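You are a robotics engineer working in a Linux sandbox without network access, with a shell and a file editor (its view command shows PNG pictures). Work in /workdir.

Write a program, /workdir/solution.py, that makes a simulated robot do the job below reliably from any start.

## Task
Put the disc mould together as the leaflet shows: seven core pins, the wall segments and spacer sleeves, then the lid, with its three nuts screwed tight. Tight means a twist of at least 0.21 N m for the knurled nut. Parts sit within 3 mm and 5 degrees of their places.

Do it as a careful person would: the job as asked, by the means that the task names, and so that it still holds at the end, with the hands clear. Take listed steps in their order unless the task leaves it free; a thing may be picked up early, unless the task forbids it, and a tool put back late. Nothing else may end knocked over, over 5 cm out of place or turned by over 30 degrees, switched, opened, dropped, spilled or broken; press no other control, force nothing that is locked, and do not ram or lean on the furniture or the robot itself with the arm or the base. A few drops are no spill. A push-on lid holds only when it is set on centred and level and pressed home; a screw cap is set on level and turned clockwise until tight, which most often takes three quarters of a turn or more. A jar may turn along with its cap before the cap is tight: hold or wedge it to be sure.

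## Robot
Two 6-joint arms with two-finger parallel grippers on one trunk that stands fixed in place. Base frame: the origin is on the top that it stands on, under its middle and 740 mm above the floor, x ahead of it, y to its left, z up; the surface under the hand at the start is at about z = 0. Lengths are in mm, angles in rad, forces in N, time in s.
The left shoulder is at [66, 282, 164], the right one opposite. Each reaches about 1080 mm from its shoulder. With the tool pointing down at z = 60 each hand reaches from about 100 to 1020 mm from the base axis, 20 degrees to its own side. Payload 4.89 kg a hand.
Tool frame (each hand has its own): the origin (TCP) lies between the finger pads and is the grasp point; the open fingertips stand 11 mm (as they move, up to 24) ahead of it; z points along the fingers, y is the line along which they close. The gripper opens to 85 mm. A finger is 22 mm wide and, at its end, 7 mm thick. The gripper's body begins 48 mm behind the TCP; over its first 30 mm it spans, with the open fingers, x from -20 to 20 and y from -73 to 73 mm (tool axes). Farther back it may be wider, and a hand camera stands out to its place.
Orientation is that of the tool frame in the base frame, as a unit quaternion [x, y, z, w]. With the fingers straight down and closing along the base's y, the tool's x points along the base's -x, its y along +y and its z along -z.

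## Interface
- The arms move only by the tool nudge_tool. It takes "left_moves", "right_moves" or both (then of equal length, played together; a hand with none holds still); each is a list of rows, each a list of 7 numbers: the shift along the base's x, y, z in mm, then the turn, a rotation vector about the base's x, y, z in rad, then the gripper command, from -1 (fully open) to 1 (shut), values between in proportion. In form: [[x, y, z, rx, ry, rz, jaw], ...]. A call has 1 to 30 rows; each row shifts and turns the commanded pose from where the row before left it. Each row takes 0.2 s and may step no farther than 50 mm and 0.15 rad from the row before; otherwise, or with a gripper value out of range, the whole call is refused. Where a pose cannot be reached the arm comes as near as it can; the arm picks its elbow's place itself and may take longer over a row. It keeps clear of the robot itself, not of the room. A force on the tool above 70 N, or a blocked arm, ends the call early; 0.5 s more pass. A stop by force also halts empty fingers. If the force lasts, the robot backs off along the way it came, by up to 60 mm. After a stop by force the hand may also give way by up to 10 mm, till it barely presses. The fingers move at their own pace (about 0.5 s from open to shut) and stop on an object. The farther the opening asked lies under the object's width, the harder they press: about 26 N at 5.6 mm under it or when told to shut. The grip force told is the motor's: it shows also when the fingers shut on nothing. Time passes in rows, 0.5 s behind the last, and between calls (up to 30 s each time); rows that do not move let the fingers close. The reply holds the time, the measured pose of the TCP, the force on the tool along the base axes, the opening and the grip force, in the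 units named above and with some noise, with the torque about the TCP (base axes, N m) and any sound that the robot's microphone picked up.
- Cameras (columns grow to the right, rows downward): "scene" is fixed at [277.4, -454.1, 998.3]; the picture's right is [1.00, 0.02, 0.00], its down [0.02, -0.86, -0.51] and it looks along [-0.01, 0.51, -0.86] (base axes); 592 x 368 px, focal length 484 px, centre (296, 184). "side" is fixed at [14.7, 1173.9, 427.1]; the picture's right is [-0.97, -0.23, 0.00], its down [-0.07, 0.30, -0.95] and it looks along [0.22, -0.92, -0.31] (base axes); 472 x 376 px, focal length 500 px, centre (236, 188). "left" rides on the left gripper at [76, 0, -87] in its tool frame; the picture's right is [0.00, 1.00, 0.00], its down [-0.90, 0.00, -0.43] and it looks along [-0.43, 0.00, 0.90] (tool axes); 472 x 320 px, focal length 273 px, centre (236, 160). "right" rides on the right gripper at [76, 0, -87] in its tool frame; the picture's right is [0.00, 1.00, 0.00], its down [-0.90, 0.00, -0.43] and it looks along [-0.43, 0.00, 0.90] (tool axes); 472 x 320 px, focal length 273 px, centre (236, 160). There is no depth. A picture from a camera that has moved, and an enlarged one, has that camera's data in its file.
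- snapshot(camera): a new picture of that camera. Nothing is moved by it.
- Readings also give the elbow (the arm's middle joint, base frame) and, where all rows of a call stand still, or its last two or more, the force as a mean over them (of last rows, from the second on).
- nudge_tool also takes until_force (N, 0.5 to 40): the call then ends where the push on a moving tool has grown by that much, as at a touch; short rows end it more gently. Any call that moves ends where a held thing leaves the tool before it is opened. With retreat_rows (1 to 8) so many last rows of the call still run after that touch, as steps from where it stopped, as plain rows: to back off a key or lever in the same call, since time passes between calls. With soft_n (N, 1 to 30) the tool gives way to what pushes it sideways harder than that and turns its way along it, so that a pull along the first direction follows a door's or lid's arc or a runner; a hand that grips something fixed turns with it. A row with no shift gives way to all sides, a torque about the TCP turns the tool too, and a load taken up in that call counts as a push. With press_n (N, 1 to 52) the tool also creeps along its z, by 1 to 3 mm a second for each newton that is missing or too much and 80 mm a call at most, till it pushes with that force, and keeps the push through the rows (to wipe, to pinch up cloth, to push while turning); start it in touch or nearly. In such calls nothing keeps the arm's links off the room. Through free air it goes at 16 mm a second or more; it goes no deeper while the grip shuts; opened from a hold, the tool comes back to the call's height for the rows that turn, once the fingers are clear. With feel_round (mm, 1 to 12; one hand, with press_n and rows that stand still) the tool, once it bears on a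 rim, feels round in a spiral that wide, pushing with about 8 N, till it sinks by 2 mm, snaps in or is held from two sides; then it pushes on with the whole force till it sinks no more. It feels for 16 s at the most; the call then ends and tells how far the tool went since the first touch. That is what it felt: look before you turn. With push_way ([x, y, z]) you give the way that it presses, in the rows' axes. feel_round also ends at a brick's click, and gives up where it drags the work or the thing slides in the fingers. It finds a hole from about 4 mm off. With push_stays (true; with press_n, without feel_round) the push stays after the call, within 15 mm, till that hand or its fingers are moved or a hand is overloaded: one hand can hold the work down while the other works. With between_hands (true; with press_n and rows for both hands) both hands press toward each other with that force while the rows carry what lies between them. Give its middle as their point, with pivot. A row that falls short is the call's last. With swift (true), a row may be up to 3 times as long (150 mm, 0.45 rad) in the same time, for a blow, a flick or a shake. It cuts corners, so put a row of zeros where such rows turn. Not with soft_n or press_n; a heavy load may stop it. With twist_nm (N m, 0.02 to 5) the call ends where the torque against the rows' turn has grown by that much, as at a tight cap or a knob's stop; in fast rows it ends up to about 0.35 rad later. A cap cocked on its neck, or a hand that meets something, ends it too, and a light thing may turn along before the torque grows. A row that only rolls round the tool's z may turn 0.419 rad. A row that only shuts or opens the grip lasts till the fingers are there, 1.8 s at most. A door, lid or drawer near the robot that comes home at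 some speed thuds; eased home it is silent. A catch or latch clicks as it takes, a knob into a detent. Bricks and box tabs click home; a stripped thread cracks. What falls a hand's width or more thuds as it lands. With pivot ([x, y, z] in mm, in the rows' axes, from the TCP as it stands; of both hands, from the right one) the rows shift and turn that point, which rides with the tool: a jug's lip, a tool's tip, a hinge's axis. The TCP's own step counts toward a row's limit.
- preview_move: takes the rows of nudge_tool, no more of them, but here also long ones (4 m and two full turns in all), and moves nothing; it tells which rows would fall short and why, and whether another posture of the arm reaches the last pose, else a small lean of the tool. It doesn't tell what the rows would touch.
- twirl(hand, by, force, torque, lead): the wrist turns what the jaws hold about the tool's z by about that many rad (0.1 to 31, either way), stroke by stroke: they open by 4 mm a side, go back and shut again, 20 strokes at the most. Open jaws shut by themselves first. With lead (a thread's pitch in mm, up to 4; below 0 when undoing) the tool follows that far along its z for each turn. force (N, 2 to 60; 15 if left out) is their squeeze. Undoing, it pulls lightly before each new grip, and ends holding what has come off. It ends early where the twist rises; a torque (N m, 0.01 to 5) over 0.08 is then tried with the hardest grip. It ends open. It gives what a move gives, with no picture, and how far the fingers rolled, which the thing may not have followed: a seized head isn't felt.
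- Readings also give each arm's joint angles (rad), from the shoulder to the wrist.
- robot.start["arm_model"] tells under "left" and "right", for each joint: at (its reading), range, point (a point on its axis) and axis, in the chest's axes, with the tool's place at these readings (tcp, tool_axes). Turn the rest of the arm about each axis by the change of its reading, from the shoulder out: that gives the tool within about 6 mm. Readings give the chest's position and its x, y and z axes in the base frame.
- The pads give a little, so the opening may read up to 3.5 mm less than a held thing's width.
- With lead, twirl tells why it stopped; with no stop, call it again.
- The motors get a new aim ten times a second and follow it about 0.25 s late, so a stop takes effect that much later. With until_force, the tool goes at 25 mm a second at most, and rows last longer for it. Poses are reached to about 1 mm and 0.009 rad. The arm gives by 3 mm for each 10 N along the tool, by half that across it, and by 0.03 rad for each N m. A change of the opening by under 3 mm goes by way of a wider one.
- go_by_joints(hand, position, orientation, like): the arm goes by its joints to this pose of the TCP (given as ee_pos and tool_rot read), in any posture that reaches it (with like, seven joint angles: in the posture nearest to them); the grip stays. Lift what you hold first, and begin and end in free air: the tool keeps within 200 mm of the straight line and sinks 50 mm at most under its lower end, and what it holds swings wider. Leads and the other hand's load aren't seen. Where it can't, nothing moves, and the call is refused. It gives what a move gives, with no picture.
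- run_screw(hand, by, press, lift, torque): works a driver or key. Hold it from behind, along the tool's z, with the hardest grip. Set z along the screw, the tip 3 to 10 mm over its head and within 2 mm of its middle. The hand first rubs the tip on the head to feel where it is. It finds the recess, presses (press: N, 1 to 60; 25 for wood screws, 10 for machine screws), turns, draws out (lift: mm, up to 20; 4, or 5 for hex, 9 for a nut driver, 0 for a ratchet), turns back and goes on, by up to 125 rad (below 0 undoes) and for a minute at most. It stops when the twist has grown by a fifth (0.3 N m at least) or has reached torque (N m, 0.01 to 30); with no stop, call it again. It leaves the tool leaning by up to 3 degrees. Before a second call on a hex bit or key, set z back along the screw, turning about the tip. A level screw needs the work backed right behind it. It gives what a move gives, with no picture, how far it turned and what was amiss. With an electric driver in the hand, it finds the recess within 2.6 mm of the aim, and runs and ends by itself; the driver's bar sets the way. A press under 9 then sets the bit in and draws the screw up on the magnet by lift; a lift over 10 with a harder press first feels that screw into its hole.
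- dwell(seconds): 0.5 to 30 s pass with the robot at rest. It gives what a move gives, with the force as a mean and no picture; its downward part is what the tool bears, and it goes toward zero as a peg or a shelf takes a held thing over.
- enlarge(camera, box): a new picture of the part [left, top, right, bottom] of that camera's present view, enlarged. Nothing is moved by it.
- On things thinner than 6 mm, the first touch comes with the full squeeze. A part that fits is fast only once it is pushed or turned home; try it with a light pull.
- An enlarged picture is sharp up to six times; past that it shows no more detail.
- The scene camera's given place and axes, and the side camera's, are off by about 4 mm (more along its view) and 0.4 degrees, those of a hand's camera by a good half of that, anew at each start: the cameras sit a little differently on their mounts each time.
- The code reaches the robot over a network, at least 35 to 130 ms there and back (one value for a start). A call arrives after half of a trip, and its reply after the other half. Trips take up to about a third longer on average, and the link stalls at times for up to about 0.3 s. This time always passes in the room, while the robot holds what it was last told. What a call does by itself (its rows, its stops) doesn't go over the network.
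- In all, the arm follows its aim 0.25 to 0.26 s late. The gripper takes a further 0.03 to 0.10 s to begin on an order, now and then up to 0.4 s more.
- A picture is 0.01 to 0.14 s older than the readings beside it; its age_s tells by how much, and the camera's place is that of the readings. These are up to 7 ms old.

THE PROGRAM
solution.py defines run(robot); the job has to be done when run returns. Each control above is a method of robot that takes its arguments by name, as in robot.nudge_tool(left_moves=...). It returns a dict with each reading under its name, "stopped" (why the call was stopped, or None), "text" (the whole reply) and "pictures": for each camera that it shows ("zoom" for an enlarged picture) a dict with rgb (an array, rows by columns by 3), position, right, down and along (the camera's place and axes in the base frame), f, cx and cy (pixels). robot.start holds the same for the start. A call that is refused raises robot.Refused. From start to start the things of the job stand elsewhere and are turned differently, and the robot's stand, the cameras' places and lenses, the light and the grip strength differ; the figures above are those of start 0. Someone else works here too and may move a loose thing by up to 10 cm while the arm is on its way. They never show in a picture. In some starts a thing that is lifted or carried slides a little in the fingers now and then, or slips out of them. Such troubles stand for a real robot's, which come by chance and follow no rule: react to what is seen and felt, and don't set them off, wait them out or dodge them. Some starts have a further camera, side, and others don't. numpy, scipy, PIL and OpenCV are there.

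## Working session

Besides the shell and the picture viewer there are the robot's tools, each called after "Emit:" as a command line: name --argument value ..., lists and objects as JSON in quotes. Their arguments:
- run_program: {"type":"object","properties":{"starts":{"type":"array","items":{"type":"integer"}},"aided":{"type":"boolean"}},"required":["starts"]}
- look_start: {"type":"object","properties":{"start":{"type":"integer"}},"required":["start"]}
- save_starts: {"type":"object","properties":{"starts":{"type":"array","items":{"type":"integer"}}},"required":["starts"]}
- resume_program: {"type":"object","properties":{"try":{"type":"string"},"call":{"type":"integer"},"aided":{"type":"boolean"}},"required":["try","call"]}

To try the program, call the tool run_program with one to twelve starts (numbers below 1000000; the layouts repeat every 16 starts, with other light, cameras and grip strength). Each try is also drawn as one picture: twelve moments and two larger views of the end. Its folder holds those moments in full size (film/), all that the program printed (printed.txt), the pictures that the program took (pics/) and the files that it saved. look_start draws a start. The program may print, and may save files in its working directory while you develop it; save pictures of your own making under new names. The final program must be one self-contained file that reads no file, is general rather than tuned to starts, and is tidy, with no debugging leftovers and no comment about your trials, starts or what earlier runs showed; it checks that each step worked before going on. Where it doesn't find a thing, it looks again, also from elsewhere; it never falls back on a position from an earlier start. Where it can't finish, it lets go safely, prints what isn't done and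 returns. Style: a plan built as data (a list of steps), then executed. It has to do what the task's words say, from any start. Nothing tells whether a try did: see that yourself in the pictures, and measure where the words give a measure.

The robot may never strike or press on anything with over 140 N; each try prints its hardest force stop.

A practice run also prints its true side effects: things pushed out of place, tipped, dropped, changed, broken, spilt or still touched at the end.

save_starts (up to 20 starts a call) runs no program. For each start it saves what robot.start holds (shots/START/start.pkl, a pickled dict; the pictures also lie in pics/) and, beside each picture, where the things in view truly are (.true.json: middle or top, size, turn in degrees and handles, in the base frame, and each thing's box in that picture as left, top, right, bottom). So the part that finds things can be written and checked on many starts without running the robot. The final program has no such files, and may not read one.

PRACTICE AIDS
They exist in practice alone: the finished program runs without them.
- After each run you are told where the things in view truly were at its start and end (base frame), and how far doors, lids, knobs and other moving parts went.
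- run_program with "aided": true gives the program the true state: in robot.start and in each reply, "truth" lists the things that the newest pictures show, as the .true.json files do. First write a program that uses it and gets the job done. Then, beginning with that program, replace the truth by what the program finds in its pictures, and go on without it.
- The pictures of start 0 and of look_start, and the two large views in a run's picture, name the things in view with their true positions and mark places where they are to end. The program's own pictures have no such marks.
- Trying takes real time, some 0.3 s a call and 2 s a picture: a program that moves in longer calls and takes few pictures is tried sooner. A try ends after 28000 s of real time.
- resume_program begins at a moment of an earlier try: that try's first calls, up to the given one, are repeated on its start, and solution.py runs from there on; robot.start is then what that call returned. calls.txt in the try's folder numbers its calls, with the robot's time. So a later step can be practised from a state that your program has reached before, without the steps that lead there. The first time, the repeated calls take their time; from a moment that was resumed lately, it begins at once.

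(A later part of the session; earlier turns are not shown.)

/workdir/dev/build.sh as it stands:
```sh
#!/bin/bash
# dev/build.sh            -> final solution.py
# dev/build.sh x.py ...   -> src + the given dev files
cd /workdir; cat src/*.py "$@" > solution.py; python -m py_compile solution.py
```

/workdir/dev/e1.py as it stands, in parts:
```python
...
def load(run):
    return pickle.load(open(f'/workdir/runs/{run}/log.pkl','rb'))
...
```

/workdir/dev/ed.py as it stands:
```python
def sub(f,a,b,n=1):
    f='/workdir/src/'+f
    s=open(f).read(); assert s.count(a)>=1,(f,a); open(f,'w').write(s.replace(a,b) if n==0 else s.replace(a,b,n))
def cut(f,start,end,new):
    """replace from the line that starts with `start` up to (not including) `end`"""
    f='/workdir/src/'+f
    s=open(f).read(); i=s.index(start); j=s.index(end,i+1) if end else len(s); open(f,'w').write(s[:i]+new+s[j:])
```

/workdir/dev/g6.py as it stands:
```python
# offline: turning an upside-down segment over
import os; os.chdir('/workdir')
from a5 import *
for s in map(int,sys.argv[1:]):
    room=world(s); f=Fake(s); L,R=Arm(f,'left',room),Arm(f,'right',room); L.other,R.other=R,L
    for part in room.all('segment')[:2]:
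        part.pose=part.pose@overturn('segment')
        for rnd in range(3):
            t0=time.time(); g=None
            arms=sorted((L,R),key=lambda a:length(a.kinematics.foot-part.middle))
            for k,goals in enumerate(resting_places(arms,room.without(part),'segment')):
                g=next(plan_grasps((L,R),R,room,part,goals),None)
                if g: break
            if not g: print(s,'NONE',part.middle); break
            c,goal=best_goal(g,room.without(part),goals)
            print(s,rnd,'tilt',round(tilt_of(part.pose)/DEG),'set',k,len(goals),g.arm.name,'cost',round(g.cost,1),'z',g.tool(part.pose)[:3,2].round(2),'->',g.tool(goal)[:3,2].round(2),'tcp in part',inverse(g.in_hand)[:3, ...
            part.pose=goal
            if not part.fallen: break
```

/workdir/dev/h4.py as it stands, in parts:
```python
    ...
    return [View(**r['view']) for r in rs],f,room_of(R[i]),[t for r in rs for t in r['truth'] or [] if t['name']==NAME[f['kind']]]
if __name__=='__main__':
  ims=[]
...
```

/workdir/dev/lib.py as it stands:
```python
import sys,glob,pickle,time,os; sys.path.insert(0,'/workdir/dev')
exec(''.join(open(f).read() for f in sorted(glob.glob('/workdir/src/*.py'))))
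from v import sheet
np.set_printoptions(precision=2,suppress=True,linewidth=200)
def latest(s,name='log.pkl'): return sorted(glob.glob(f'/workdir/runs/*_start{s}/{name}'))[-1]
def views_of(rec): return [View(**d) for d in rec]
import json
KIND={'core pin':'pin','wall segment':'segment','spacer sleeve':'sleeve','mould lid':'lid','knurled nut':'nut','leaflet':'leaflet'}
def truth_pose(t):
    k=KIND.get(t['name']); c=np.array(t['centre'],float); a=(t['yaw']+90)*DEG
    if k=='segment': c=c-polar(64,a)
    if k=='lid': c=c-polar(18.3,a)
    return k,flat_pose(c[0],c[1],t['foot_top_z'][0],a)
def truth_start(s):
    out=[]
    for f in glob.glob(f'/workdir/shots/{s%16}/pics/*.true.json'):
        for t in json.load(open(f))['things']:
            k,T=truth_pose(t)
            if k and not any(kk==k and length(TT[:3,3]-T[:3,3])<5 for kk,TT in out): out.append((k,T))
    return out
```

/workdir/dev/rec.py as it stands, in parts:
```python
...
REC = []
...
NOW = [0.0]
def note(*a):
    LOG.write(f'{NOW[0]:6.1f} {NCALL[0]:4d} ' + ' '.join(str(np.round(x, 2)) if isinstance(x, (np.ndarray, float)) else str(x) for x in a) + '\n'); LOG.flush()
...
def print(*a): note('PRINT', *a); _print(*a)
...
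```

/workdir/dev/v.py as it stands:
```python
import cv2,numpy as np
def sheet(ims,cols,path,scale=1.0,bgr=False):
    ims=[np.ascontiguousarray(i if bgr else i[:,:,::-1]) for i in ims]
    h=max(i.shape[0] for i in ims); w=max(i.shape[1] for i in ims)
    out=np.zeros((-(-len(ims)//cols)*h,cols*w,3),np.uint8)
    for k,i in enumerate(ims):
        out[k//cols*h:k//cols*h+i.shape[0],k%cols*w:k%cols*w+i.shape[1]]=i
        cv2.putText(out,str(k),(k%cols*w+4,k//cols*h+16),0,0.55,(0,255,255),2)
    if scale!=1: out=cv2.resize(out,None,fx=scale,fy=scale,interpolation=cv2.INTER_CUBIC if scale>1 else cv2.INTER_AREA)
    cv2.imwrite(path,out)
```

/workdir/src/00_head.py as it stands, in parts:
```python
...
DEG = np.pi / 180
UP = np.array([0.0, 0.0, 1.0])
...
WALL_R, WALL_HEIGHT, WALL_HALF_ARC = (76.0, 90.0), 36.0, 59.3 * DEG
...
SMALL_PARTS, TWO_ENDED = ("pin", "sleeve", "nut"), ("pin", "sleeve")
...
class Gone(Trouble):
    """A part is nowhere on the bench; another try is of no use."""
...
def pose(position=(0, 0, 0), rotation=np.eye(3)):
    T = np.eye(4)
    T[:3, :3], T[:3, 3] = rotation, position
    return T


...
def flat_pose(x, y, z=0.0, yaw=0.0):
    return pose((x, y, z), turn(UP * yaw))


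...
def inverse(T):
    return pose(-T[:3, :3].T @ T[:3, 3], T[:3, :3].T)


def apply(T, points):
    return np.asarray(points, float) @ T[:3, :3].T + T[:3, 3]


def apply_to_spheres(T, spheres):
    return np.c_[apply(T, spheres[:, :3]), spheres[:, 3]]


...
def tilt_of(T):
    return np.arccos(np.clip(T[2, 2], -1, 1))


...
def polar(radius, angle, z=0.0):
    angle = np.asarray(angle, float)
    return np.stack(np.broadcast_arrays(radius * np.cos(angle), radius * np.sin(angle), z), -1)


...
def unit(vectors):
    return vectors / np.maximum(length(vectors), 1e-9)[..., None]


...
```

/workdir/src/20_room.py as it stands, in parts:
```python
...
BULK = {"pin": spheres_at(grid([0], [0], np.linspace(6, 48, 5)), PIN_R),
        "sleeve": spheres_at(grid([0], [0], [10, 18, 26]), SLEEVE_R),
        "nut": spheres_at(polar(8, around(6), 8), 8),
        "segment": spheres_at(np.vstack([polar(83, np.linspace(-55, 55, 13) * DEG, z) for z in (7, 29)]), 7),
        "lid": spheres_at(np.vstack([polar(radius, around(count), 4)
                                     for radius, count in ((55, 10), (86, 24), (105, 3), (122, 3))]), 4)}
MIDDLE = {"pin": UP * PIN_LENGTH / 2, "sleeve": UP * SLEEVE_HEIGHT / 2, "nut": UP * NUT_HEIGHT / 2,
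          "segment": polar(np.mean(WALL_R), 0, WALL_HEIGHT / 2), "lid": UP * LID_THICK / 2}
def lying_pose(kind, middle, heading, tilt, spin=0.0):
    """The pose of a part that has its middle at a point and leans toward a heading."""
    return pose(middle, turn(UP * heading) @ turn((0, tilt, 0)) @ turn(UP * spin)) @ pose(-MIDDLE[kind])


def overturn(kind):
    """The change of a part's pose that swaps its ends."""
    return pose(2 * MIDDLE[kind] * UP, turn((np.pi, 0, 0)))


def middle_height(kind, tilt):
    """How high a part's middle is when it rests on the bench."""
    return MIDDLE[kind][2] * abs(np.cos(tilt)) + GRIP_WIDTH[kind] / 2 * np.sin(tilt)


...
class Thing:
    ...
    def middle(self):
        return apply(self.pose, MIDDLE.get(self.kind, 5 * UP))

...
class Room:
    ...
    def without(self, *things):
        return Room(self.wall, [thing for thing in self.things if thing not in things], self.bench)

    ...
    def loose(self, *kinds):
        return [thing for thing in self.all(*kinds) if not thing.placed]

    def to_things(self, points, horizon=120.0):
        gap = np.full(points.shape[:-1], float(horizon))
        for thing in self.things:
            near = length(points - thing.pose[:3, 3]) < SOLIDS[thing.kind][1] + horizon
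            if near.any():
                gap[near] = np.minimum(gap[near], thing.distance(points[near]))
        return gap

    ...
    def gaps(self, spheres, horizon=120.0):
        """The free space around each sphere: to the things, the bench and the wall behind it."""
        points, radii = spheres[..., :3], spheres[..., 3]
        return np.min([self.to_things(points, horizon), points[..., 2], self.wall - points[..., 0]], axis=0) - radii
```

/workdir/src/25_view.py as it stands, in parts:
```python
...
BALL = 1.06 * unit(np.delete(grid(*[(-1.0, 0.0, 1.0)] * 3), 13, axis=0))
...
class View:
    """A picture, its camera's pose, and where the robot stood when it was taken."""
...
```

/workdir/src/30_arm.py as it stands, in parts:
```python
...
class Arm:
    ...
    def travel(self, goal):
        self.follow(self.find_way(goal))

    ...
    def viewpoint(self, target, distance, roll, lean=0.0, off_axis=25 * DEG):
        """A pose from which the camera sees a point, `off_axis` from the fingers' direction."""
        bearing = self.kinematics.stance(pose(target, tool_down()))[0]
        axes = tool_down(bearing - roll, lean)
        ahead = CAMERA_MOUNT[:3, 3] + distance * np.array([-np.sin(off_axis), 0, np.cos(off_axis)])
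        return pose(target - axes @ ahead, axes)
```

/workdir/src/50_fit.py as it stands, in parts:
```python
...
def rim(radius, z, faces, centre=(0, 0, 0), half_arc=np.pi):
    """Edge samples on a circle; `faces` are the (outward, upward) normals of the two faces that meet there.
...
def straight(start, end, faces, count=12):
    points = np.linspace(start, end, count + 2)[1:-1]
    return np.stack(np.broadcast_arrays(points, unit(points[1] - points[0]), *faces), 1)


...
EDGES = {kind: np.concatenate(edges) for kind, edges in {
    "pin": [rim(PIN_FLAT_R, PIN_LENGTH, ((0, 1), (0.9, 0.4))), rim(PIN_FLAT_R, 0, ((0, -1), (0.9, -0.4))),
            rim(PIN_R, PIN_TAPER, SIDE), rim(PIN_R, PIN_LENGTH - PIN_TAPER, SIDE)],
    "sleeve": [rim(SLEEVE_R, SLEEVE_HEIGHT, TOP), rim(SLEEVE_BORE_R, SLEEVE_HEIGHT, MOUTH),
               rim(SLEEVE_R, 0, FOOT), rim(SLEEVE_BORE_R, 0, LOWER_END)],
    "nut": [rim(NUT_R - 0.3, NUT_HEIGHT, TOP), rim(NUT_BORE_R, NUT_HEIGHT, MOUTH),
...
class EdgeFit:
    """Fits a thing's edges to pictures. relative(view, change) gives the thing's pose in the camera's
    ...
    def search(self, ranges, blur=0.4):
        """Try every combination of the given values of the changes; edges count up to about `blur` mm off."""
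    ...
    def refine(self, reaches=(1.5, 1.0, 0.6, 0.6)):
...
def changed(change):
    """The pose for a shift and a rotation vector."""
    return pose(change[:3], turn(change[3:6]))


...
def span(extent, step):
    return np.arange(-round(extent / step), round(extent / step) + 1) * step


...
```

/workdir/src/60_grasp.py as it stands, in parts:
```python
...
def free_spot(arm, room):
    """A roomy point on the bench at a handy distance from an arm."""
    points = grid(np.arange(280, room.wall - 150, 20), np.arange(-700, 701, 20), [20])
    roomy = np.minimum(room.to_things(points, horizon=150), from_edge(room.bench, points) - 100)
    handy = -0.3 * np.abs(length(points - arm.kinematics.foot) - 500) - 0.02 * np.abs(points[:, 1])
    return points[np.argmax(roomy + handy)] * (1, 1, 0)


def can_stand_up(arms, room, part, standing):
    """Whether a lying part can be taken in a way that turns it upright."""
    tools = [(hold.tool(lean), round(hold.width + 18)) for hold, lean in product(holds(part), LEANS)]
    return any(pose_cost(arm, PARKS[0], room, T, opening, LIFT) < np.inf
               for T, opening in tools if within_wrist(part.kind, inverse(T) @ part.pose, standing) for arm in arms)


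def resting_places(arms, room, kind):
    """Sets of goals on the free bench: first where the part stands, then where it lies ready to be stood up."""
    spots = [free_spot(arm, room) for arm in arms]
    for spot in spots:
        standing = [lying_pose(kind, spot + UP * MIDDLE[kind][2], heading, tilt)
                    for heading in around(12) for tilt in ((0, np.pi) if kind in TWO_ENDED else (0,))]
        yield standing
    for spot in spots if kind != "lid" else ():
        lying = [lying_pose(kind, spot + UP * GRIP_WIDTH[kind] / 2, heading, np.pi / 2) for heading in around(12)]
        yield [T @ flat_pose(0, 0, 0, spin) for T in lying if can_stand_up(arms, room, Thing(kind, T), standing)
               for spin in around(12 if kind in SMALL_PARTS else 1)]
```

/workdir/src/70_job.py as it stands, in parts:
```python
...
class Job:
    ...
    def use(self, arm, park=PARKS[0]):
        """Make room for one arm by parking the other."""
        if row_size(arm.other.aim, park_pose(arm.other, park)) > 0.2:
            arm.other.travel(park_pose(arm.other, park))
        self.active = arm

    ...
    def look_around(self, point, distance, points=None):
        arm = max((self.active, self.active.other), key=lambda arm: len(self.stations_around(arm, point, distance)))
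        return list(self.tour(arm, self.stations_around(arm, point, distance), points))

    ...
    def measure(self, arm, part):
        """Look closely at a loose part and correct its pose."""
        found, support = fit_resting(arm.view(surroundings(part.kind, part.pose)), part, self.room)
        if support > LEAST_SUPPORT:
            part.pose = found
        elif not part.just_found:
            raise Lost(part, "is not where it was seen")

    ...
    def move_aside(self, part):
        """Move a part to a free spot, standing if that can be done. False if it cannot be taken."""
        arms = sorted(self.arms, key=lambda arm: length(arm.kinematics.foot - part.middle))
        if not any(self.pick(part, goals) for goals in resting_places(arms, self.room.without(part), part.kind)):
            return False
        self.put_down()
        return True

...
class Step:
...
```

```bash
cd /workdir/dev; python - <<'E'
from ed import *
cut('60_grasp.py','def resting_places',None,'''def resting_places(arms, room, kind):
    """Sets of goals on the free bench: where the part stands, where it lies ready to be stood up,
    and last where it stands on its head."""
    def poses(spot, *tilts):
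        return [lying_pose(kind, spot + UP * middle_height(kind, tilt), heading, tilt)
                for heading in around(12) for tilt in tilts]

    spots, upright = [free_spot(arm, room) for arm in arms], (0, np.pi) if kind in TWO_ENDED else (0,)
    for spot in spots:
        yield poses(spot, *upright)
    for spot in spots if kind != "lid" else ():
        yield [T @ flat_pose(0, 0, 0, spin) for T in poses(spot, np.pi / 2)
               if can_stand_up(arms, room, Thing(kind, T), poses(spot, *upright))
               for spin in around(12 if kind in SMALL_PARTS else 1)]
    for spot in spots if kind in ("segment", "nut") else ():
        yield poses(spot, np.pi)
''')
E
cat > t_flip.py <<'E'


# ---- dev: lay a segment on its back, stand it on its head, and look at its ends in each state
def look_at_ends(job, part, tag):
    for way in (-1, 1):
        end = apply(part.pose, polar(83, way * 57 * DEG, 18))
        for arm, view in job.look_around(end, 220, end + 38 * BALL):
            pass
        n = len([r for r in REC if 'tag' not in r and r['fn'][0] == 'tour' and r['t'] > T0[0]])
        for r in REC[-n:] if n else []: r['tag'] = (tag, way, part.pose.copy())
    note('ENDS', tag, part.middle, tilt_of(part.pose) / DEG)
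T0 = [0]
def wide(job, part, tag):
    n = len(job.look_around(np.r_[part.middle[:2], 25], 380))
    for r in REC[-n:]: r['tag'] = (tag, 0, part.pose.copy())
def trial(job):
    T0[0] = NOW[0]
    part = max(job.room.loose('segment'), key=lambda p: min(p.middle[0], 400) + job.room.without(p).gaps(apply_to_spheres(p.pose, BULK['segment']) + (0, 0, 200, 0)).min() + job.room.without(p).to_things(apply(p.pose, BULK['segment'][:, :3])).min())
    arm = job.arms[1]; job.use(arm)
    arm.travel(arm.viewpoint(part.middle, 260, 0)); job.measure(arm, part)
    look_at_ends(job, part, 'upright')
    part.pose = part.pose @ overturn('segment')
    for tag in ('back', 'head'):
        while True:
            if not job.move_aside(part): raise Gone('no way')
            if abs(tilt_of(part.pose) - np.pi) > 0.3: break
        wide(job, part, tag); look_at_ends(job, part, tag)
PLAN = PLAN[:2] + [Step('trial', trial, tries=1)]
E
./build.sh dev/rec.py dev/t_flip.py; OMP_NUM_THREADS=1 timeout 550 python g6.py 0 11
```

```text
0 0 tilt 180 set 2 11 right cost 2.9 z [-0.02 -0.71 -0.71] -> [ 0.06  0.85 -0.53] tcp in part [49. 68.  3.] 14s
0 1 tilt 90 set 0 12 right cost 3.8 z [ 0.14 -0.92 -0.37] -> [ 0.49  0.1  -0.87] tcp in part [ 51. -66.  34.] 3s
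0 0 tilt 180 set 4 12 left cost 1.4 z [ 0.  0. -1.] -> [ 0.  0. -1.] tcp in part [ 81. -20.   4.] 26s
0 1 tilt 180 set 4 12 left cost 1.3 z [ 0.  0. -1.] -> [ 0.  0. -1.] tcp in part [ 81. -20.   4.] 20s
0 2 tilt 180 set 4 12 left cost 1.3 z [ 0.  0. -1.] -> [ 0.  0. -1.] tcp in part [ 81. -20.   4.] 22s
11 0 tilt 180 set 4 12 right cost 0.7 z [-0. -0. -1.] -> [-0. -0. -1.] tcp in part [ 81. -20.   4.] 23s
11 1 tilt 180 set 2 11 right cost 2.6 z [ 0.22  0.67 -0.71] -> [-0.38  0.76 -0.53] tcp in part [49. 68.  3.] 14s
11 2 tilt 90 set 0 12 right cost 2.6 z [ 0.72  0.25 -0.64] -> [-0.27  0.82 -0.5 ] tcp in part [47. 69. 30.] 2s
11 0 tilt 180 set 2 11 right cost 2.6 z [ 0.58 -0.41 -0.71] -> [ 0.71  0.47 -0.53] tcp in part [ 49. -68.   3.] 16s
11 1 tilt 90 set 0 12 right cost 4.9 z [-0.5   0.58 -0.64] -> [ 0.64  0.58 -0.5 ] tcp in part [ 47. -69.  30.] 1s
```

Emit:
run_program --starts '[32,33,35,37,41,44]' --aided true

```text
start 32: the program ran to its end; ended at 438 s after 198 calls; force stops 0; side effects: none; picture: runs/022_start32/film.png
truly, at the start (base frame, mm): core pin middle [255.0, 14.0, 32.0], turned 90.0 degrees; core pin middle [255.0, -24.0, 32.0], turned 90.0 degrees; core pin middle [255.0, -62.0, 32.0], turned 90.0 degrees; core pin middle [255.0, -100.0, 32.0], turned 90.0 degrees; core pin middle [255.0, -138.0, 32.0], turned 90.0 degrees; core pin middle [255.0, -176.0, 32.0], turned 90.0 degrees; core pin middle [255.0, -214.0, 32.0], turned 90.0 degrees; wall segment middle [380.0, -49.0, 18.0], turned 139.0 degrees; spacer sleeve middle [193.0, -12.0, 18.0], turned 31.0 degrees; wall segment middle [108.0, -125.0, 18.0], turned 63.0 degrees; spacer sleeve middle [401.0, -186.0, 18.0], turned -110.0 degrees; wall segment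 middle [555.0, -137.0, 18.0], turned 136.0 degrees; spacer sleeve middle [519.0, 103.0, 18.0], turned -46.0 degrees; mould lid middle [409.0, 453.0, 19.0], turned 92.0 degrees; knurled nut middle [233.0, 99.0, 8.0], turned 102.0 degrees; knurled nut middle [214.0, 301.0, 8.0], turned -180.0 degrees
truly, at the end (base frame, mm): core pin middle [255.0, 14.0, 32.0], turned 90.0 degrees; core pin middle [255.0, -24.0, 32.0], turned 90.0 degrees; core pin middle [255.0, -62.0, 32.0], turned 90.0 degrees; core pin middle [255.0, -100.0, 32.0], turned 90.0 degrees; core pin middle [255.0, -138.0, 32.0], turned 90.0 degrees; core pin middle [255.0, -176.0, 32.0], turned 90.0 degrees; core pin middle [255.0, -214.0, 32.0], turned 90.0 degrees; wall segment middle [380.0, -49.0, 18.0], turned 139.0 degrees; spacer sleeve middle [193.0, -12.0, 18.0], turned 31.0 degrees; wall segment middle [108.0, -125.0, 18.0], turned 63.0 degrees; spacer sleeve middle [401.0, -186.0, 18.0], turned -110.0 degrees; wall segment middle [525.0, -252.0, 18.0], turned 59.0 degrees; spacer sleeve middle [519.0, 103.0, 18.0], turned -46.0 degrees; mould lid middle [409.0, 453.0, 19.0], turned 92.0 degrees; knurled nut middle [233.0, 99.0, 8.0], turned 102.0 degrees; knurled nut middle [214.0, 301.0, 8.0], turned -180.0 degrees
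The mould is together and its nuts are tight.

start 33: the program ran to its end; ended at 406 s after 194 calls; force stops 0; side effects: none; picture: runs/022_start33/film.png
truly, at the start (base frame, mm): core pin middle [205.0, -236.0, 32.0], turned 90.0 degrees; core pin middle [205.0, -274.0, 32.0], turned 90.0 degrees; core pin middle [205.0, -312.0, 32.0], turned 90.0 degrees; core pin middle [205.0, -388.0, 32.0], turned 90.0 degrees; core pin middle [205.0, -464.0, 32.0], turned 90.0 degrees; wall segment middle [-10.0, -184.0, 18.0], turned -60.0 degrees; spacer sleeve middle [263.0, -220.0, 18.0], turned -7.0 degrees; wall segment middle [371.0, -349.0, 18.0], turned 138.0 degrees; spacer sleeve middle [289.0, -523.0, 18.0], turned -176.0 degrees; wall segment middle [557.0, -386.0, 18.0], turned -42.0 degrees; spacer sleeve middle [265.0, -277.0, 18.0], turned -128.0 degrees; mould lid middle [380.0, 172.0, 19.0], turned 87.0 degrees; knurled nut middle [111.0, -65.0, 8.0], turned -23.0 degrees; knurled nut middle [72.0, 141.0, 8.0], turned 75.0 degrees; knurled nut middle [180.0, 161.0, 8.0], turned 39.0 degrees; leaflet middle [622.0, -26.0, 133.0], turned -91.0 degrees
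truly, at the end (base frame, mm): core pin middle [205.0, -236.0, 32.0], turned 90.0 degrees; core pin middle [205.0, -274.0, 32.0], turned 90.0 degrees; core pin middle [205.0, -312.0, 32.0], turned 90.0 degrees; core pin middle [205.0, -388.0, 32.0], turned 90.0 degrees; wall segment middle [-10.0, -184.0, 18.0], turned -60.0 degrees; spacer sleeve middle [263.0, -220.0, 18.0], turned -7.0 degrees; wall segment middle [371.0, -349.0, 18.0], turned 138.0 degrees; spacer sleeve middle [289.0, -523.0, 18.0], turned -176.0 degrees; wall segment middle [491.0, -532.0, 18.0], turned 153.0 degrees; spacer sleeve middle [265.0, -277.0, 18.0], turned -128.0 degrees; mould lid middle [380.0, 172.0, 19.0], turned 87.0 degrees; knurled nut middle [111.0, -65.0, 8.0], turned -23.0 degrees; knurled nut middle [72.0, 141.0, 8.0], turned 75.0 degrees; knurled nut middle [180.0, 161.0, 8.0], turned 39.0 degrees
The mould is together and its nuts are tight.

start 35: the program ran to its end; ended at 244 s after 112 calls; force stops 0; side effects: none; picture: runs/022_start35/film.png
truly, at the start (base frame, mm): core pin middle [205.0, -186.0, 32.0], turned 90.0 degrees; core pin middle [205.0, -224.0, 32.0], turned 90.0 degrees; core pin middle [205.0, -262.0, 32.0], turned 90.0 degrees; core pin middle [205.0, -300.0, 32.0], turned 90.0 degrees; core pin middle [205.0, -338.0, 32.0], turned 90.0 degrees; core pin middle [205.0, -376.0, 32.0], turned 90.0 degrees; core pin middle [205.0, -414.0, 32.0], turned 90.0 degrees; wall segment middle [24.0, -205.0, 18.0], turned -92.0 degrees; spacer sleeve middle [283.0, -152.0, 18.0], turned -87.0 degrees; wall segment middle [526.0, -498.0, 18.0], turned -48.0 degrees; spacer sleeve middle [285.0, -283.0, 18.0], turned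 -48.0 degrees; wall segment middle [410.0, -304.0, 18.0], turned 17.0 degrees; spacer sleeve middle [169.0, -318.0, 18.0], turned 103.0 degrees; mould lid middle [265.0, 384.0, 19.0], turned 90.0 degrees; knurled nut middle [156.0, 131.0, 8.0], turned -8.0 degrees; knurled nut middle [302.0, 178.0, 8.0], turned 39.0 degrees
truly, at the end (base frame, mm): core pin middle [205.0, -186.0, 32.0], turned 90.0 degrees; core pin middle [205.0, -224.0, 32.0], turned 90.0 degrees; core pin middle [205.0, -262.0, 32.0], turned 90.0 degrees; core pin middle [205.0, -300.0, 32.0], turned 90.0 degrees; core pin middle [205.0, -338.0, 32.0], turned 90.0 degrees; core pin middle [205.0, -376.0, 32.0], turned 90.0 degrees; core pin middle [205.0, -414.0, 32.0], turned 90.0 degrees; wall segment middle [24.0, -205.0, 18.0], turned -92.0 degrees; spacer sleeve middle [283.0, -152.0, 18.0], turned -87.0 degrees; wall segment middle [530.0, -498.0, 18.0], turned -45.0 degrees; spacer sleeve middle [285.0, -283.0, 18.0], turned -48.0 degrees; wall segment middle [410.0, -304.0, 18.0], turned 17.0 degrees; spacer sleeve middle [169.0, -318.0, 18.0], turned 103.0 degrees; mould lid middle [265.0, 384.0, 19.0], turned 90.0 degrees; knurled nut middle [156.0, 131.0, 8.0], turned -8.0 degrees; knurled nut middle [302.0, 178.0, 8.0], turned 39.0 degrees
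trial: a segment slipped out of the right hand
Not done: trial

start 37: the program ran to its end; ended at 280 s after 119 calls; force stops 0; side effects: none; picture: runs/022_start37/film.png
truly, at the start (base frame, mm): core pin middle [255.0, -186.0, 32.0], turned 90.0 degrees; core pin middle [255.0, -224.0, 32.0], turned 90.0 degrees; core pin middle [255.0, -262.0, 32.0], turned 90.0 degrees; core pin middle [255.0, -338.0, 32.0], turned 90.0 degrees; core pin middle [255.0, -376.0, 32.0], turned 90.0 degrees; core pin middle [255.0, -414.0, 32.0], turned 90.0 degrees; wall segment middle [363.0, -346.0, 18.0], turned -83.0 degrees; spacer sleeve middle [181.0, -374.0, 18.0], turned -30.0 degrees; wall segment middle [105.0, -175.0, 18.0], turned 63.0 degrees; spacer sleeve middle [452.0, -407.0, 18.0], turned 77.0 degrees; wall segment middle [373.0, -181.0, 18.0], turned 147.0 degrees; spacer sleeve middle [487.0, -145.0, 18.0], turned -124.0 degrees; mould lid middle [301.0, 398.0, 19.0], turned 33.0 degrees; knurled nut middle [156.0, 208.0, 8.0], turned -70.0 degrees; knurled nut middle [336.0, 205.0, 8.0], turned 139.0 degrees; knurled nut middle [185.0, 21.0, 8.0], turned -108.0 degrees
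truly, at the end (base frame, mm): core pin middle [255.0, -186.0, 32.0], turned 90.0 degrees; core pin middle [255.0, -224.0, 32.0], turned 90.0 degrees; core pin middle [255.0, -262.0, 32.0], turned 90.0 degrees; core pin middle [255.0, -300.0, 32.0], turned 90.0 degrees; core pin middle [255.0, -338.0, 32.0], turned 90.0 degrees; core pin middle [255.0, -376.0, 32.0], turned 90.0 degrees; core pin middle [255.0, -414.0, 32.0], turned 90.0 degrees; wall segment middle [426.0, -314.0, 18.0], turned -85.0 degrees; wall segment middle [105.0, -175.0, 18.0], turned 63.0 degrees; spacer sleeve middle [452.0, -407.0, 18.0], turned 77.0 degrees; wall segment middle [373.0, -181.0, 18.0], turned 147.0 degrees; spacer sleeve middle [487.0, -145.0, 18.0], turned -124.0 degrees; mould lid middle [301.0, 398.0, 19.0], turned 33.0 degrees; knurled nut middle [156.0, 208.0, 8.0], turned -70.0 degrees; knurled nut middle [336.0, 205.0, 8.0], turned 139.0 degrees; knurled nut middle [185.0, 21.0, 8.0], turned -108.0 degrees
trial: a segment was not between the fingers
Not done: trial

start 41: the program ran to its end; ended at 391 s after 192 calls; force stops 0; side effects: none; picture: runs/022_start41/film.png
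truly, at the start (base frame, mm): core pin middle [255.0, -386.0, 32.0], turned 90.0 degrees; core pin middle [255.0, -424.0, 32.0], turned 90.0 degrees; core pin middle [255.0, -462.0, 32.0], turned 90.0 degrees; core pin middle [255.0, -500.0, 32.0], turned 90.0 degrees; core pin middle [255.0, -538.0, 32.0], turned 90.0 degrees; core pin middle [255.0, -576.0, 32.0], turned 90.0 degrees; core pin middle [255.0, -614.0, 32.0], turned 90.0 degrees; wall segment middle [214.0, -147.0, 18.0], turned -105.0 degrees; spacer sleeve middle [47.0, -587.0, 18.0], turned 34.0 degrees; wall segment middle [392.0, -456.0, 18.0], turned 87.0 degrees; spacer sleeve middle [468.0, -646.0, 18.0], turned -126.0 degrees; wall segment middle [637.0, -490.0, 18.0], turned 11.0 degrees; spacer sleeve middle [469.0, -536.0, 18.0], turned -139.0 degrees; mould lid middle [409.0, 118.0, 19.0], turned -105.0 degrees; knurled nut middle [184.0, -393.0, 8.0], turned -117.0 degrees; knurled nut middle [214.0, 154.0, 8.0], turned -25.0 degrees
truly, at the end (base frame, mm): core pin middle [255.0, -386.0, 32.0], turned 90.0 degrees; core pin middle [255.0, -424.0, 32.0], turned 90.0 degrees; core pin middle [255.0, -462.0, 32.0], turned 90.0 degrees; core pin middle [255.0, -500.0, 32.0], turned 90.0 degrees; core pin middle [255.0, -538.0, 32.0], turned 90.0 degrees; core pin middle [255.0, -576.0, 32.0], turned 90.0 degrees; core pin middle [255.0, -614.0, 32.0], turned 90.0 degrees; wall segment middle [214.0, -147.0, 18.0], turned -105.0 degrees; spacer sleeve middle [47.0, -587.0, 18.0], turned 34.0 degrees; wall segment middle [569.0, -653.0, 18.0], turned 152.0 degrees; spacer sleeve middle [468.0, -646.0, 18.0], turned -126.0 degrees; wall segment middle [637.0, -490.0, 18.0], turned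 11.0 degrees; spacer sleeve middle [469.0, -536.0, 18.0], turned -139.0 degrees; mould lid middle [409.0, 118.0, 19.0], turned -105.0 degrees; knurled nut middle [184.0, -393.0, 8.0], turned -117.0 degrees; knurled nut middle [214.0, 154.0, 8.0], turned -25.0 degrees
The mould is together and its nuts are tight.

start 44: the program ran to its end; ended at 437 s after 191 calls; force stops 0; side effects: none; picture: runs/022_start44/film.png
truly, at the start (base frame, mm): core pin middle [255.0, -36.0, 32.0], turned 90.0 degrees; core pin middle [255.0, -74.0, 32.0], turned 90.0 degrees; core pin middle [255.0, -112.0, 32.0], turned 90.0 degrees; core pin middle [255.0, -150.0, 32.0], turned 90.0 degrees; core pin middle [255.0, -188.0, 32.0], turned 90.0 degrees; core pin middle [255.0, -226.0, 32.0], turned 90.0 degrees; core pin middle [255.0, -264.0, 32.0], turned 90.0 degrees; wall segment middle [290.0, 11.0, 18.0], turned -2.0 degrees; spacer sleeve middle [570.0, -138.0, 18.0], turned 77.0 degrees; wall segment middle [347.0, -131.0, 18.0], turned -90.0 degrees; spacer sleeve middle [456.0, -53.0, 18.0], turned -54.0 degrees; wall segment middle [385.0, -411.0, 18.0], turned 60.0 degrees; spacer sleeve middle [516.0, -258.0, 18.0], turned 26.0 degrees; mould lid middle [450.0, 533.0, 19.0], turned -20.0 degrees; knurled nut middle [236.0, 270.0, 8.0], turned -47.0 degrees; knurled nut middle [183.0, 176.0, 8.0], turned 160.0 degrees
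truly, at the end (base frame, mm): core pin middle [255.0, -36.0, 32.0], turned 90.0 degrees; core pin middle [255.0, -74.0, 32.0], turned 90.0 degrees; core pin middle [255.0, -112.0, 32.0], turned 90.0 degrees; core pin middle [255.0, -150.0, 32.0], turned 90.0 degrees; core pin middle [255.0, -188.0, 32.0], turned 90.0 degrees; core pin middle [255.0, -226.0, 32.0], turned 90.0 degrees; core pin middle [255.0, -264.0, 32.0], turned 90.0 degrees; wall segment middle [290.0, 11.0, 18.0], turned -2.0 degrees; spacer sleeve middle [570.0, -138.0, 18.0], turned 77.0 degrees; wall segment middle [347.0, -131.0, 18.0], turned -90.0 degrees; spacer sleeve middle [456.0, -53.0, 18.0], turned -54.0 degrees; wall segment middle [459.0, -160.0, 26.0], turned 121.0 degrees; spacer sleeve middle [516.0, -258.0, 18.0], turned 26.0 degrees; mould lid middle [450.0, 533.0, 19.0], turned -20.0 degrees; knurled nut middle [236.0, 270.0, 8.0], turned -47.0 degrees; knurled nut middle [183.0, 176.0, 8.0], turned 160.0 degrees
The mould is together and its nuts are tight.
```

```bash
cd /workdir; for s in 32 33 41 44; do echo "== $s"; sed -n '/== trial/,$p' runs/022_start$s/log.txt | grep -v "creep.*free" | cut -c1-190; done
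```

```text
== 32
 158.2   77 == trial
 173.9   80 fit #20 fit_resting segment [599.13 -90.74   0.  ] change [ 0.36  0.9   0.    0.    0.   -1.67] support 0.91 truth [555.0, -137.0, 18.0] t0
 173.9   80 fit #20 fit_resting segment [599.14 -90.74   0.  ] change [-0.01  0.01  0.    0.    0.   -0.01] support 0.91 truth [555.0, -137.0, 18.0] t0
 209.5   99 ENDS upright [ 541.83 -150.78   18.  ] 0.0
 209.5   99 no pick segment [ 541.83 -150.78   18.  ]
 209.5   99 no pick segment [ 541.83 -150.78   18.  ]
 237.3  102 fit #27 fit_resting segment [599.89 -93.2   36.  ] change [ 0.86 -2.57  0.   -0.   -0.    0.11] support 0.57 truth [555.0, -137.0, 18.0] t0
 237.3  102 fit #27 fit_resting segment [599.89 -93.2   36.  ] change [-0.   -0.01  0.   -0.    0.   -0.  ] support 0.57 truth [555.0, -137.0, 18.0] t0
 243.9  107 grip 0 16.0 19.2
 245.6  109 picked segment right lean 44.95 cost 2.9 w 15.0
 264.7  114 creep right touch at [ 487.05 -307.95   42.28] pose-aim [0. 0. 0.] F [-0.3 -0.3 -2.7]
 265.8  115 grip 24 23.5 0.2
 267.6  116 let go segment [ 538.95 -261.12    7.36] tilt 89.67 lean -31.92
 322.8  145 ENDS back [ 538.95 -261.12    7.36] 89.67
 340.9  149 fit #37 fit_resting segment [ 545.64 -279.32   90.25] change [-2.64 -2.26  0.    0.   -0.    0.11] support 0.6 truth [536.0, -262.0, 26.0] t90
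 340.9  149 fit #37 fit_resting segment [ 545.68 -279.3    90.32] change [-0.07 -0.04 -0.    0.    0.    0.01] support 0.6 truth [536.0, -262.0, 26.0] t90
 347.3  154 grip 0 16.0 19.8
 349.0  156 picked segment right lean -39.51 cost 3.67 w 15.0
 369.1  162 creep right touch at [ 480.94 -303.02   36.81] pose-aim [0. 0. 0.] F [ 0.5 -0.6 -2.5]
 370.2  163 grip 24 24.0 0.0
 372.0  164 let go segment [ 542.15 -261.69   18.  ] tilt 0.0 lean 30.19
 426.1  193 ENDS head [ 542.15 -261.69   18.  ] 0.0
 426.1  193 == take the hands clear
 437.7  198 PRINT The mould is together and its nuts are tight.
== 33
 154.3   76 == trial
 172.3   79 fit #20 fit_resting segment [ 514.4  -433.72    0.  ] change [ 1.21 -1.56 -0.    0.    0.    0.17] support 0.9 truth [557.0, -386.0, 18.0] t0
 172.3   79 fit #20 fit_resting segment [ 514.41 -433.73    0.  ] change [ 0.   -0.01  0.    0.    0.    0.  ] support 0.89 truth [557.0, -386.0, 18.0] t0
 205.1   98 ENDS upright [ 569.76 -371.88   18.  ] 0.0
 205.1   98 no pick segment [ 569.76 -371.88   18.  ]
 205.1   98 no pick segment [ 569.76 -371.88   18.  ]
 229.6  101 fit #27 fit_resting segment [ 513.72 -433.77   36.  ] change [-0.83  0.09  0.   -0.    0.    0.13] support 0.98 truth [557.0, -386.0, 18.0] t0
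 229.6  101 fit #27 fit_resting segment [ 513.72 -433.77   36.  ] change [ 0. -0.  0. -0. -0. -0.] support 0.98 truth [557.0, -386.0, 18.0] t0
 235.8  106 grip 0 15.6 25.3
 237.4  108 picked segment right lean -45.13 cost 2.65 w 15.0
 252.8  112 creep right touch at [ 478.97 -587.16   43.09] pose-aim [0. 0. 0.] F [ 0.5 -0.2 -2.4]
 254.2  113 grip 24 24.4 0.1
 255.9  114 let go segment [ 499.35 -520.3     8.59] tilt 89.78 lean 31.77
 312.2  144 ENDS back [ 499.35 -520.3     8.59] 89.78
 324.5  148 fit #37 fit_resting segment [ 516.64 -529.15   91.52] change [ 1.56  0.53  0.   -0.    0.   -0.8 ] support 0.54 truth [500.0, -521.0, 26.0] t90
 324.5  148 fit #37 fit_resting segment [ 516.71 -529.04   91.73] change [-0.21 -0.14 -0.   -0.    0.    0.63] support 0.54 truth [500.0, -521.0, 26.0] t90
 331.0  153 grip 0 15.6 25.8
 332.6  155 picked segment right lean 21.33 cost 2.62 w 15.0
 343.4  159 creep right touch at [ 543.55 -583.49   29.36] pose-aim [0. 0. 0.] F [-0.5  0.3 -1.4]
 344.4  160 grip 24 23.9 0.1
 346.2  161 let go segment [ 501.29 -517.71   18.  ] tilt 0.0 lean -60.12
 398.2  190 ENDS head [ 501.29 -517.71   18.  ] 0.0
 398.2  190 == take the hands clear
 405.9  194 PRINT The mould is together and its nuts are tight.
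== 41
 151.6   76 == trial
 167.2   79 fit #20 fit_resting segment [ 456.28 -458.76    0.  ] change [ 0.35  3.72  0.    0.    0.   -2.4 ] support 0.88 truth [392.0, -456.0, 18.0] t0
 167.2   79 fit #20 fit_resting segment [ 456.32 -458.73    0.  ] change [-0.04 -0.03  0.    0.    0.   -0.36] support 0.97 truth [392.0, -456.0, 18.0] t0
 201.2   98 ENDS upright [ 373.41 -454.74   18.  ] 0.0
 201.2   98 no pick segment [ 373.41 -454.74   18.  ]
 201.2   98 no pick segment [ 373.41 -454.74   18.  ]
 229.6  101 fit #27 fit_resting segment [ 456.86 -458.42   36.  ] change [ 0.53  0.2   0.   -0.    0.    0.08] support 0.99 truth [392.0, -456.0, 18.0] t0
 229.6  101 fit #27 fit_resting segment [ 456.86 -458.41   36.  ] change [-0.  0.  0.  0. -0. -0.] support 0.99 truth [392.0, -456.0, 18.0] t0
 235.5  106 grip 0 15.9 40.1
 237.1  108 picked segment right lean -44.73 cost 2.41 w 15.0
 251.2  112 creep right touch at [ 531.81 -690.22   42.4 ] pose-aim [0. 0. 0.] F [-0.2 -0.1 -2.3]
 252.2  113 grip 24 23.9 0.1
 253.9  114 let go segment [ 578.95 -638.77    8.02] tilt 90.22 lean 31.6
 303.8  143 ENDS back [ 578.95 -638.77    8.02] 90.22
 312.1  146 fit #37 fit_resting segment [ 561.91 -629.2    91.09] change [-1.65  0.86  0.   -0.   -0.   -0.23] support 0.7 truth [578.0, -639.0, 26.0] t90
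 312.1  146 fit #37 fit_resting segment [ 561.95 -629.12   91.02] change [ 0.07  0.09  0.   -0.   -0.   -2.35] support 0.75 truth [578.0, -639.0, 26.0] t90
 318.5  151 grip 0 15.1 40.4
 320.1  153 picked segment right lean 32.81 cost 2.61 w 15.0
 331.4  157 creep right touch at [ 622.89 -702.9    30.6 ] pose-aim [0. 0. 0.] F [-0.1  0.8 -1.1]
 332.3  158 grip 24 23.6 0.0
 334.1  159 let go segment [ 580.97 -638.39   18.  ] tilt 0.0 lean -45.08
 383.5  188 ENDS head [ 580.97 -638.39   18.  ] 0.0
 383.5  188 == take the hands clear
 391.3  192 PRINT The mould is together and its nuts are tight.
== 44
 158.6   76 == trial
 176.6   79 fit #20 fit_resting segment [ 440.36 -442.36    0.  ] change [-0.59 -1.26  0.    0.    0.   -0.08] support 0.91 truth [385.0, -411.0, 18.0] t0
 176.6   79 fit #20 fit_resting segment [ 440.35 -442.37    0.  ] change [-0.    0.01  0.    0.    0.    0.  ] support 0.91 truth [385.0, -411.0, 18.0] t0
 211.4   98 ENDS upright [ 368.53 -400.77   18.  ] 0.0
 211.4   98 no pick segment [ 368.53 -400.77   18.  ]
 211.4   98 no pick segment [ 368.53 -400.77   18.  ]
 240.8  101 fit #27 fit_resting segment [ 440.8  -442.13   36.  ] change [ 0.5   0.32  0.   -0.    0.   -0.07] support 0.92 truth [385.0, -411.0, 18.0] t0
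 240.8  101 fit #27 fit_resting segment [ 440.8  -442.13   36.  ] change [ 0.  0.  0. -0. -0. -0.] support 0.92 truth [385.0, -411.0, 18.0] t0
 247.1  106 grip 0 15.6 21.0
 249.2  108 picked segment right lean -44.82 cost 2.42 w 15.0
 266.4  112 creep right touch at [ 480.18 -224.72   42.84] pose-aim [0. 0. 0.] F [-0.1  0.4 -2.6]
 267.6  113 grip 24 24.2 0.1
 269.4  114 let go segment [ 460.26 -157.65    8.78] tilt 89.96 lean 31.71
 324.0  143 ENDS back [ 460.26 -157.65    8.78] 89.96
 324.0  143 no pick segment [ 460.26 -157.65    8.78]
 324.0  143 no pick segment [ 460.26 -157.65    8.78]
 350.4  146 fit #37 fit_resting segment [ 443.36 -169.78   91.76] change [-1.44 -2.81  0.    0.   -0.    0.05] support 0.75 truth [459.0, -159.0, 26.0] t90
 350.4  146 fit #37 fit_resting segment [ 443.39 -169.83   91.77] change [-0.01 -0.06  0.    0.   -0.    0.32] support 0.78 truth [459.0, -159.0, 26.0] t90
 357.0  151 grip 0 15.7 21.0
 358.7  153 picked segment right lean 31.78 cost 2.5 w 15.0
 370.7  157 creep right touch at [ 479.12 -225.98   42.95] pose-aim [0. 0. 0.] F [ 0.8 -0.3 -2. ]
 371.7  158 grip 24 24.5 0.1
 373.5  159 let go segment [ 458.82 -159.89    9.01] tilt 90.32 lean 31.64
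 427.8  188 ENDS head [ 458.82 -159.89    9.01] 90.32
 427.8  188 == take the hands clear
 437.4  191 PRINT The mould is together and its nuts are tight.
```

```bash
cd /workdir/dev; cat > i3.py <<'E'
from lib import *
from PIL import Image, ImageDraw
s=sys.argv[1]
R=pickle.load(open(f'/workdir/runs/022_start{s}/log.pkl','rb'))
ims=[]
for i,r in enumerate(R):
    if 'tag' in r:
        im=Image.fromarray(np.uint8(r['view']['picture']['rgb'])).resize((354,240)); ImageDraw.Draw(im).text((3,3),f"{i} {r['tag'][0]} {r['tag'][1]}",fill=(255,255,0)); ims.append(im)
S=Image.new('RGB',(354*4,240*((len(ims)+3)//4)))
for k,im in enumerate(ims): S.paste(im,(354*(k%4),240*(k//4)))
S.save(f'/tmp/a{s}.png')
E
python i3.py 33; python i3.py 44
```

```text
(no output)
```

View /tmp/a33.png

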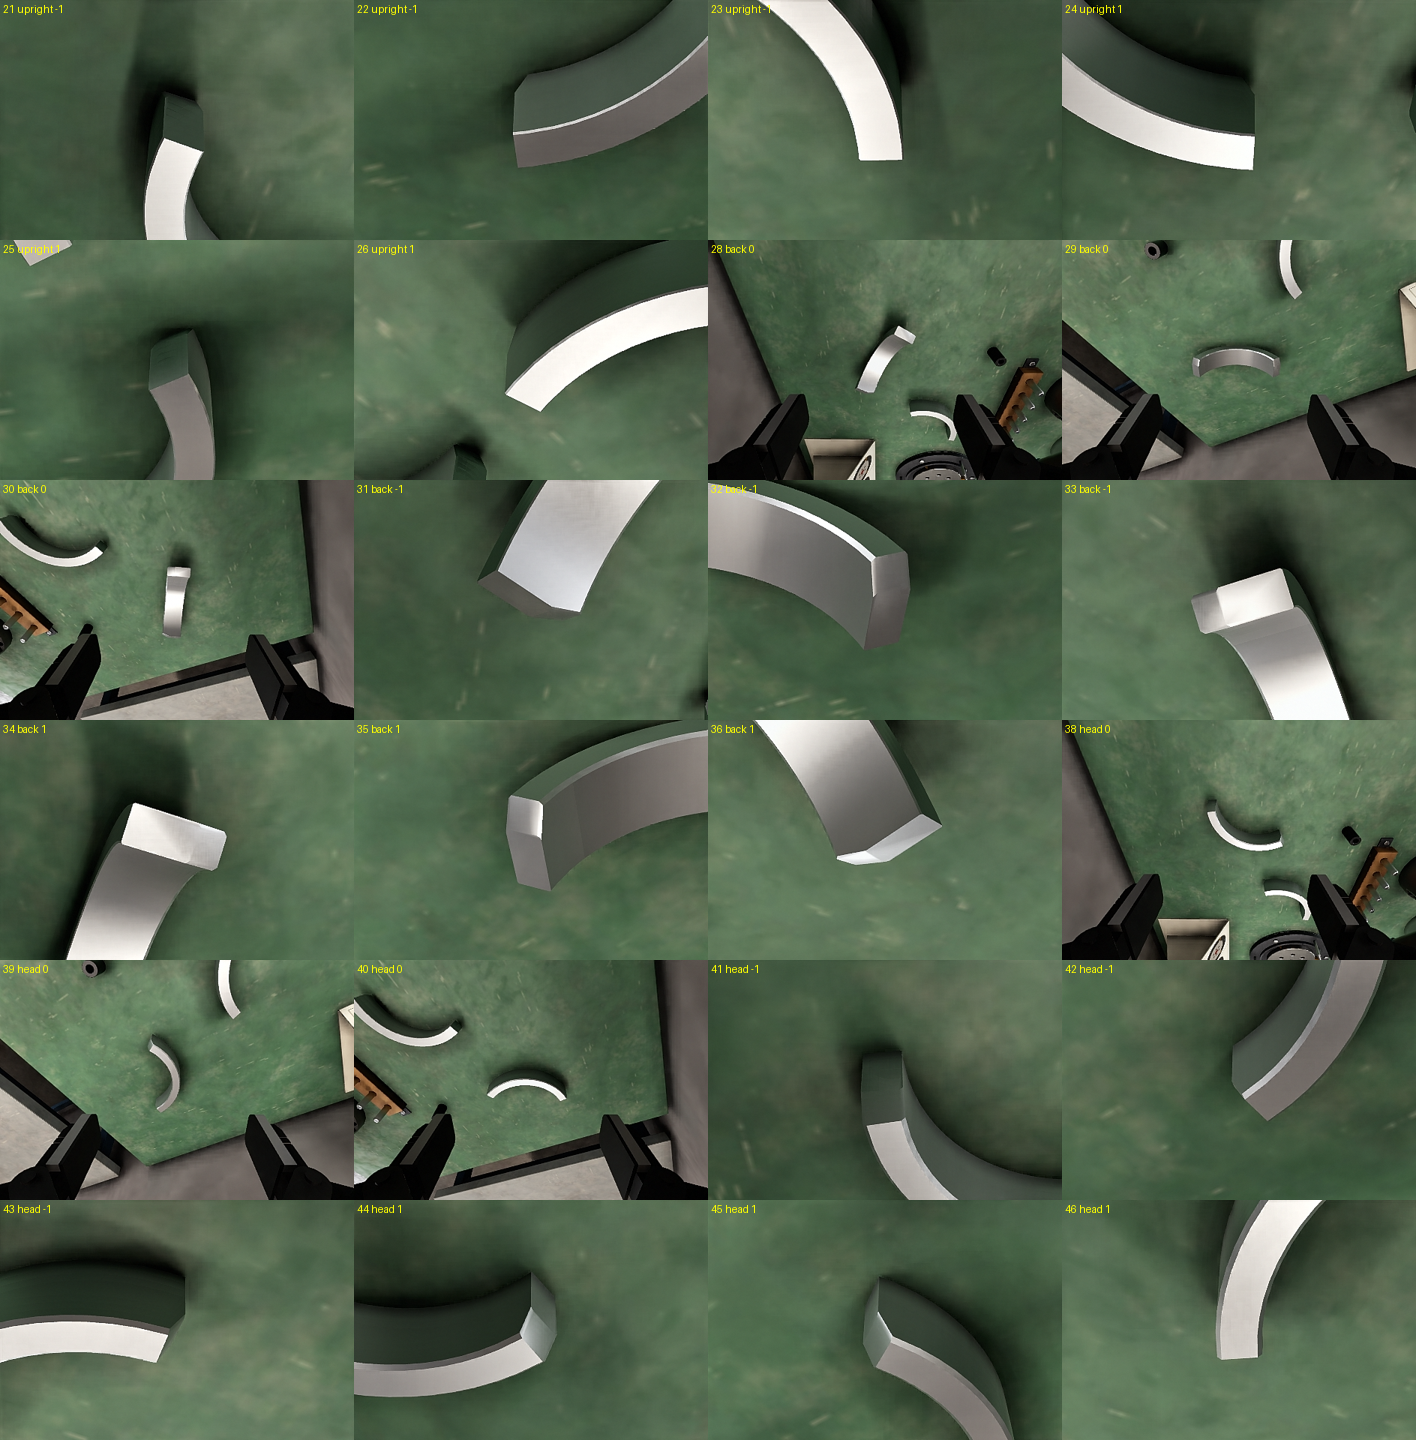

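```bash
cd /workdir/dev; cat > i4.py <<'E'
from lib import *
from PIL import Image, ImageDraw
def seg_edges(A,h,d,c,ct=0.0):
    toe=A-d
    for radius,outward in zip(WALL_R,(-1,1)):
        yield rim(radius-outward*ct/2,WALL_HEIGHT-ct/2,((0,1),(outward,0)),half_arc=A)
        yield rim(radius,c,((outward*.7,-.7),(outward,0)),half_arc=toe)
        yield rim(radius-outward*c,0,((outward*.7,-.7),(0,-1)),half_arc=toe)
    for way in (-1,1):
        end=polar(way,way*A+np.pi/2); bevel=unit(end-0.4*UP)
        corners=polar(np.array(WALL_R)[:,None],way*np.array([toe,A,A]),np.array([0,h,WALL_HEIGHT]))
        for i,faces in enumerate(((-UP,bevel),(bevel,end),(end,UP))): yield straight(*corners[:,i],faces)
        for side,outward in zip(corners,(-1,1)):
            for i,face in enumerate((bevel,end)): yield straight(side[i],side[i+1],(polar(outward,way*A),face))
def groups():
    for s in (32,33,35,37,41,44):
        R=pickle.load(open(f'/workdir/runs/022_start{s}/log.pkl','rb')); G={}
        for r in R:
            if 'tag' in r: G.setdefault(r['tag'][0],[]).append(r)
        for tag,rs in G.items():
            T=rs[0]['tag'][2]; T=T if tag=='upright' else T@overturn('segment')
            r=rs[0]; room=Room(r['wall'],[Thing(k,P,pl) for k,P,pl in r['things'] if not (k=='segment' and np.allclose(P,r['tag'][2]))])
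            yield s,tag,T,room,[View(**r['view']) for r in rs if r['tag'][1]],[View(**r['view']) for r in rs if not r['tag'][1]]
def joint(views,T,room,search=True):
    frame=T@pose(MIDDLE['segment'])
    def moved(ch): return frame@changed(ch)@inverse(frame)@T
    fit=EdgeFit('segment',views,room,lambda v,ch:inverse(v.camera)@moved(ch),(4,4,4,.05,.05,.05))
    if search: fit.search((span(3,1),span(4,1),span(3,1),0,0,span(3*DEG,1.5*DEG)))
    fit.refine()
    return moved(fit.change),fit.support
if __name__=='__main__':
    base=dict(A=59.8*DEG,h=12,d=3*DEG,c=1.5)
    setm=lambda p:EDGES.__setitem__('segment',np.concatenate(list(seg_edges(**p))))
    setm(base); G=[]
    for s,tag,T,room,views,wide in groups():
        if s in (33,41) or (s==44 and tag=='back'):
            T,sup=joint(views,T,room); G.append((views,T,room)); print(s,tag,round(sup,3),flush=True)
    for key,vals in dict(A=np.array([59.2,59.5,59.8,60])*DEG,d=np.array([2.4,3,3.6,4.2])*DEG,h=[9,11,13,15],c=[1,1.5,2]).items():
        res=[]
        for v in vals:
            setm({**base,key:v}); res.append(np.mean([joint(*g,False)[1] for g in G]))
        base[key]=vals[int(np.argmax(res))]; print(key,np.round(res,3),base[key]/(DEG if key in 'Ad' else 1),flush=True)
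E
OMP_NUM_THREADS=1 timeout 570 python i4.py
```

```text
33 upright 0.765
33 back 0.704
33 head 0.713
41 upright 0.851
41 back 0.734
41 head 0.621
44 back 0.655
A [0.78 0.76 0.72 0.68] 59.2
d [0.72 0.78 0.77 0.74] 3.0
h [0.75 0.77 0.77 0.76] 13.0
c [0.76 0.77 0.69] 1.5
```

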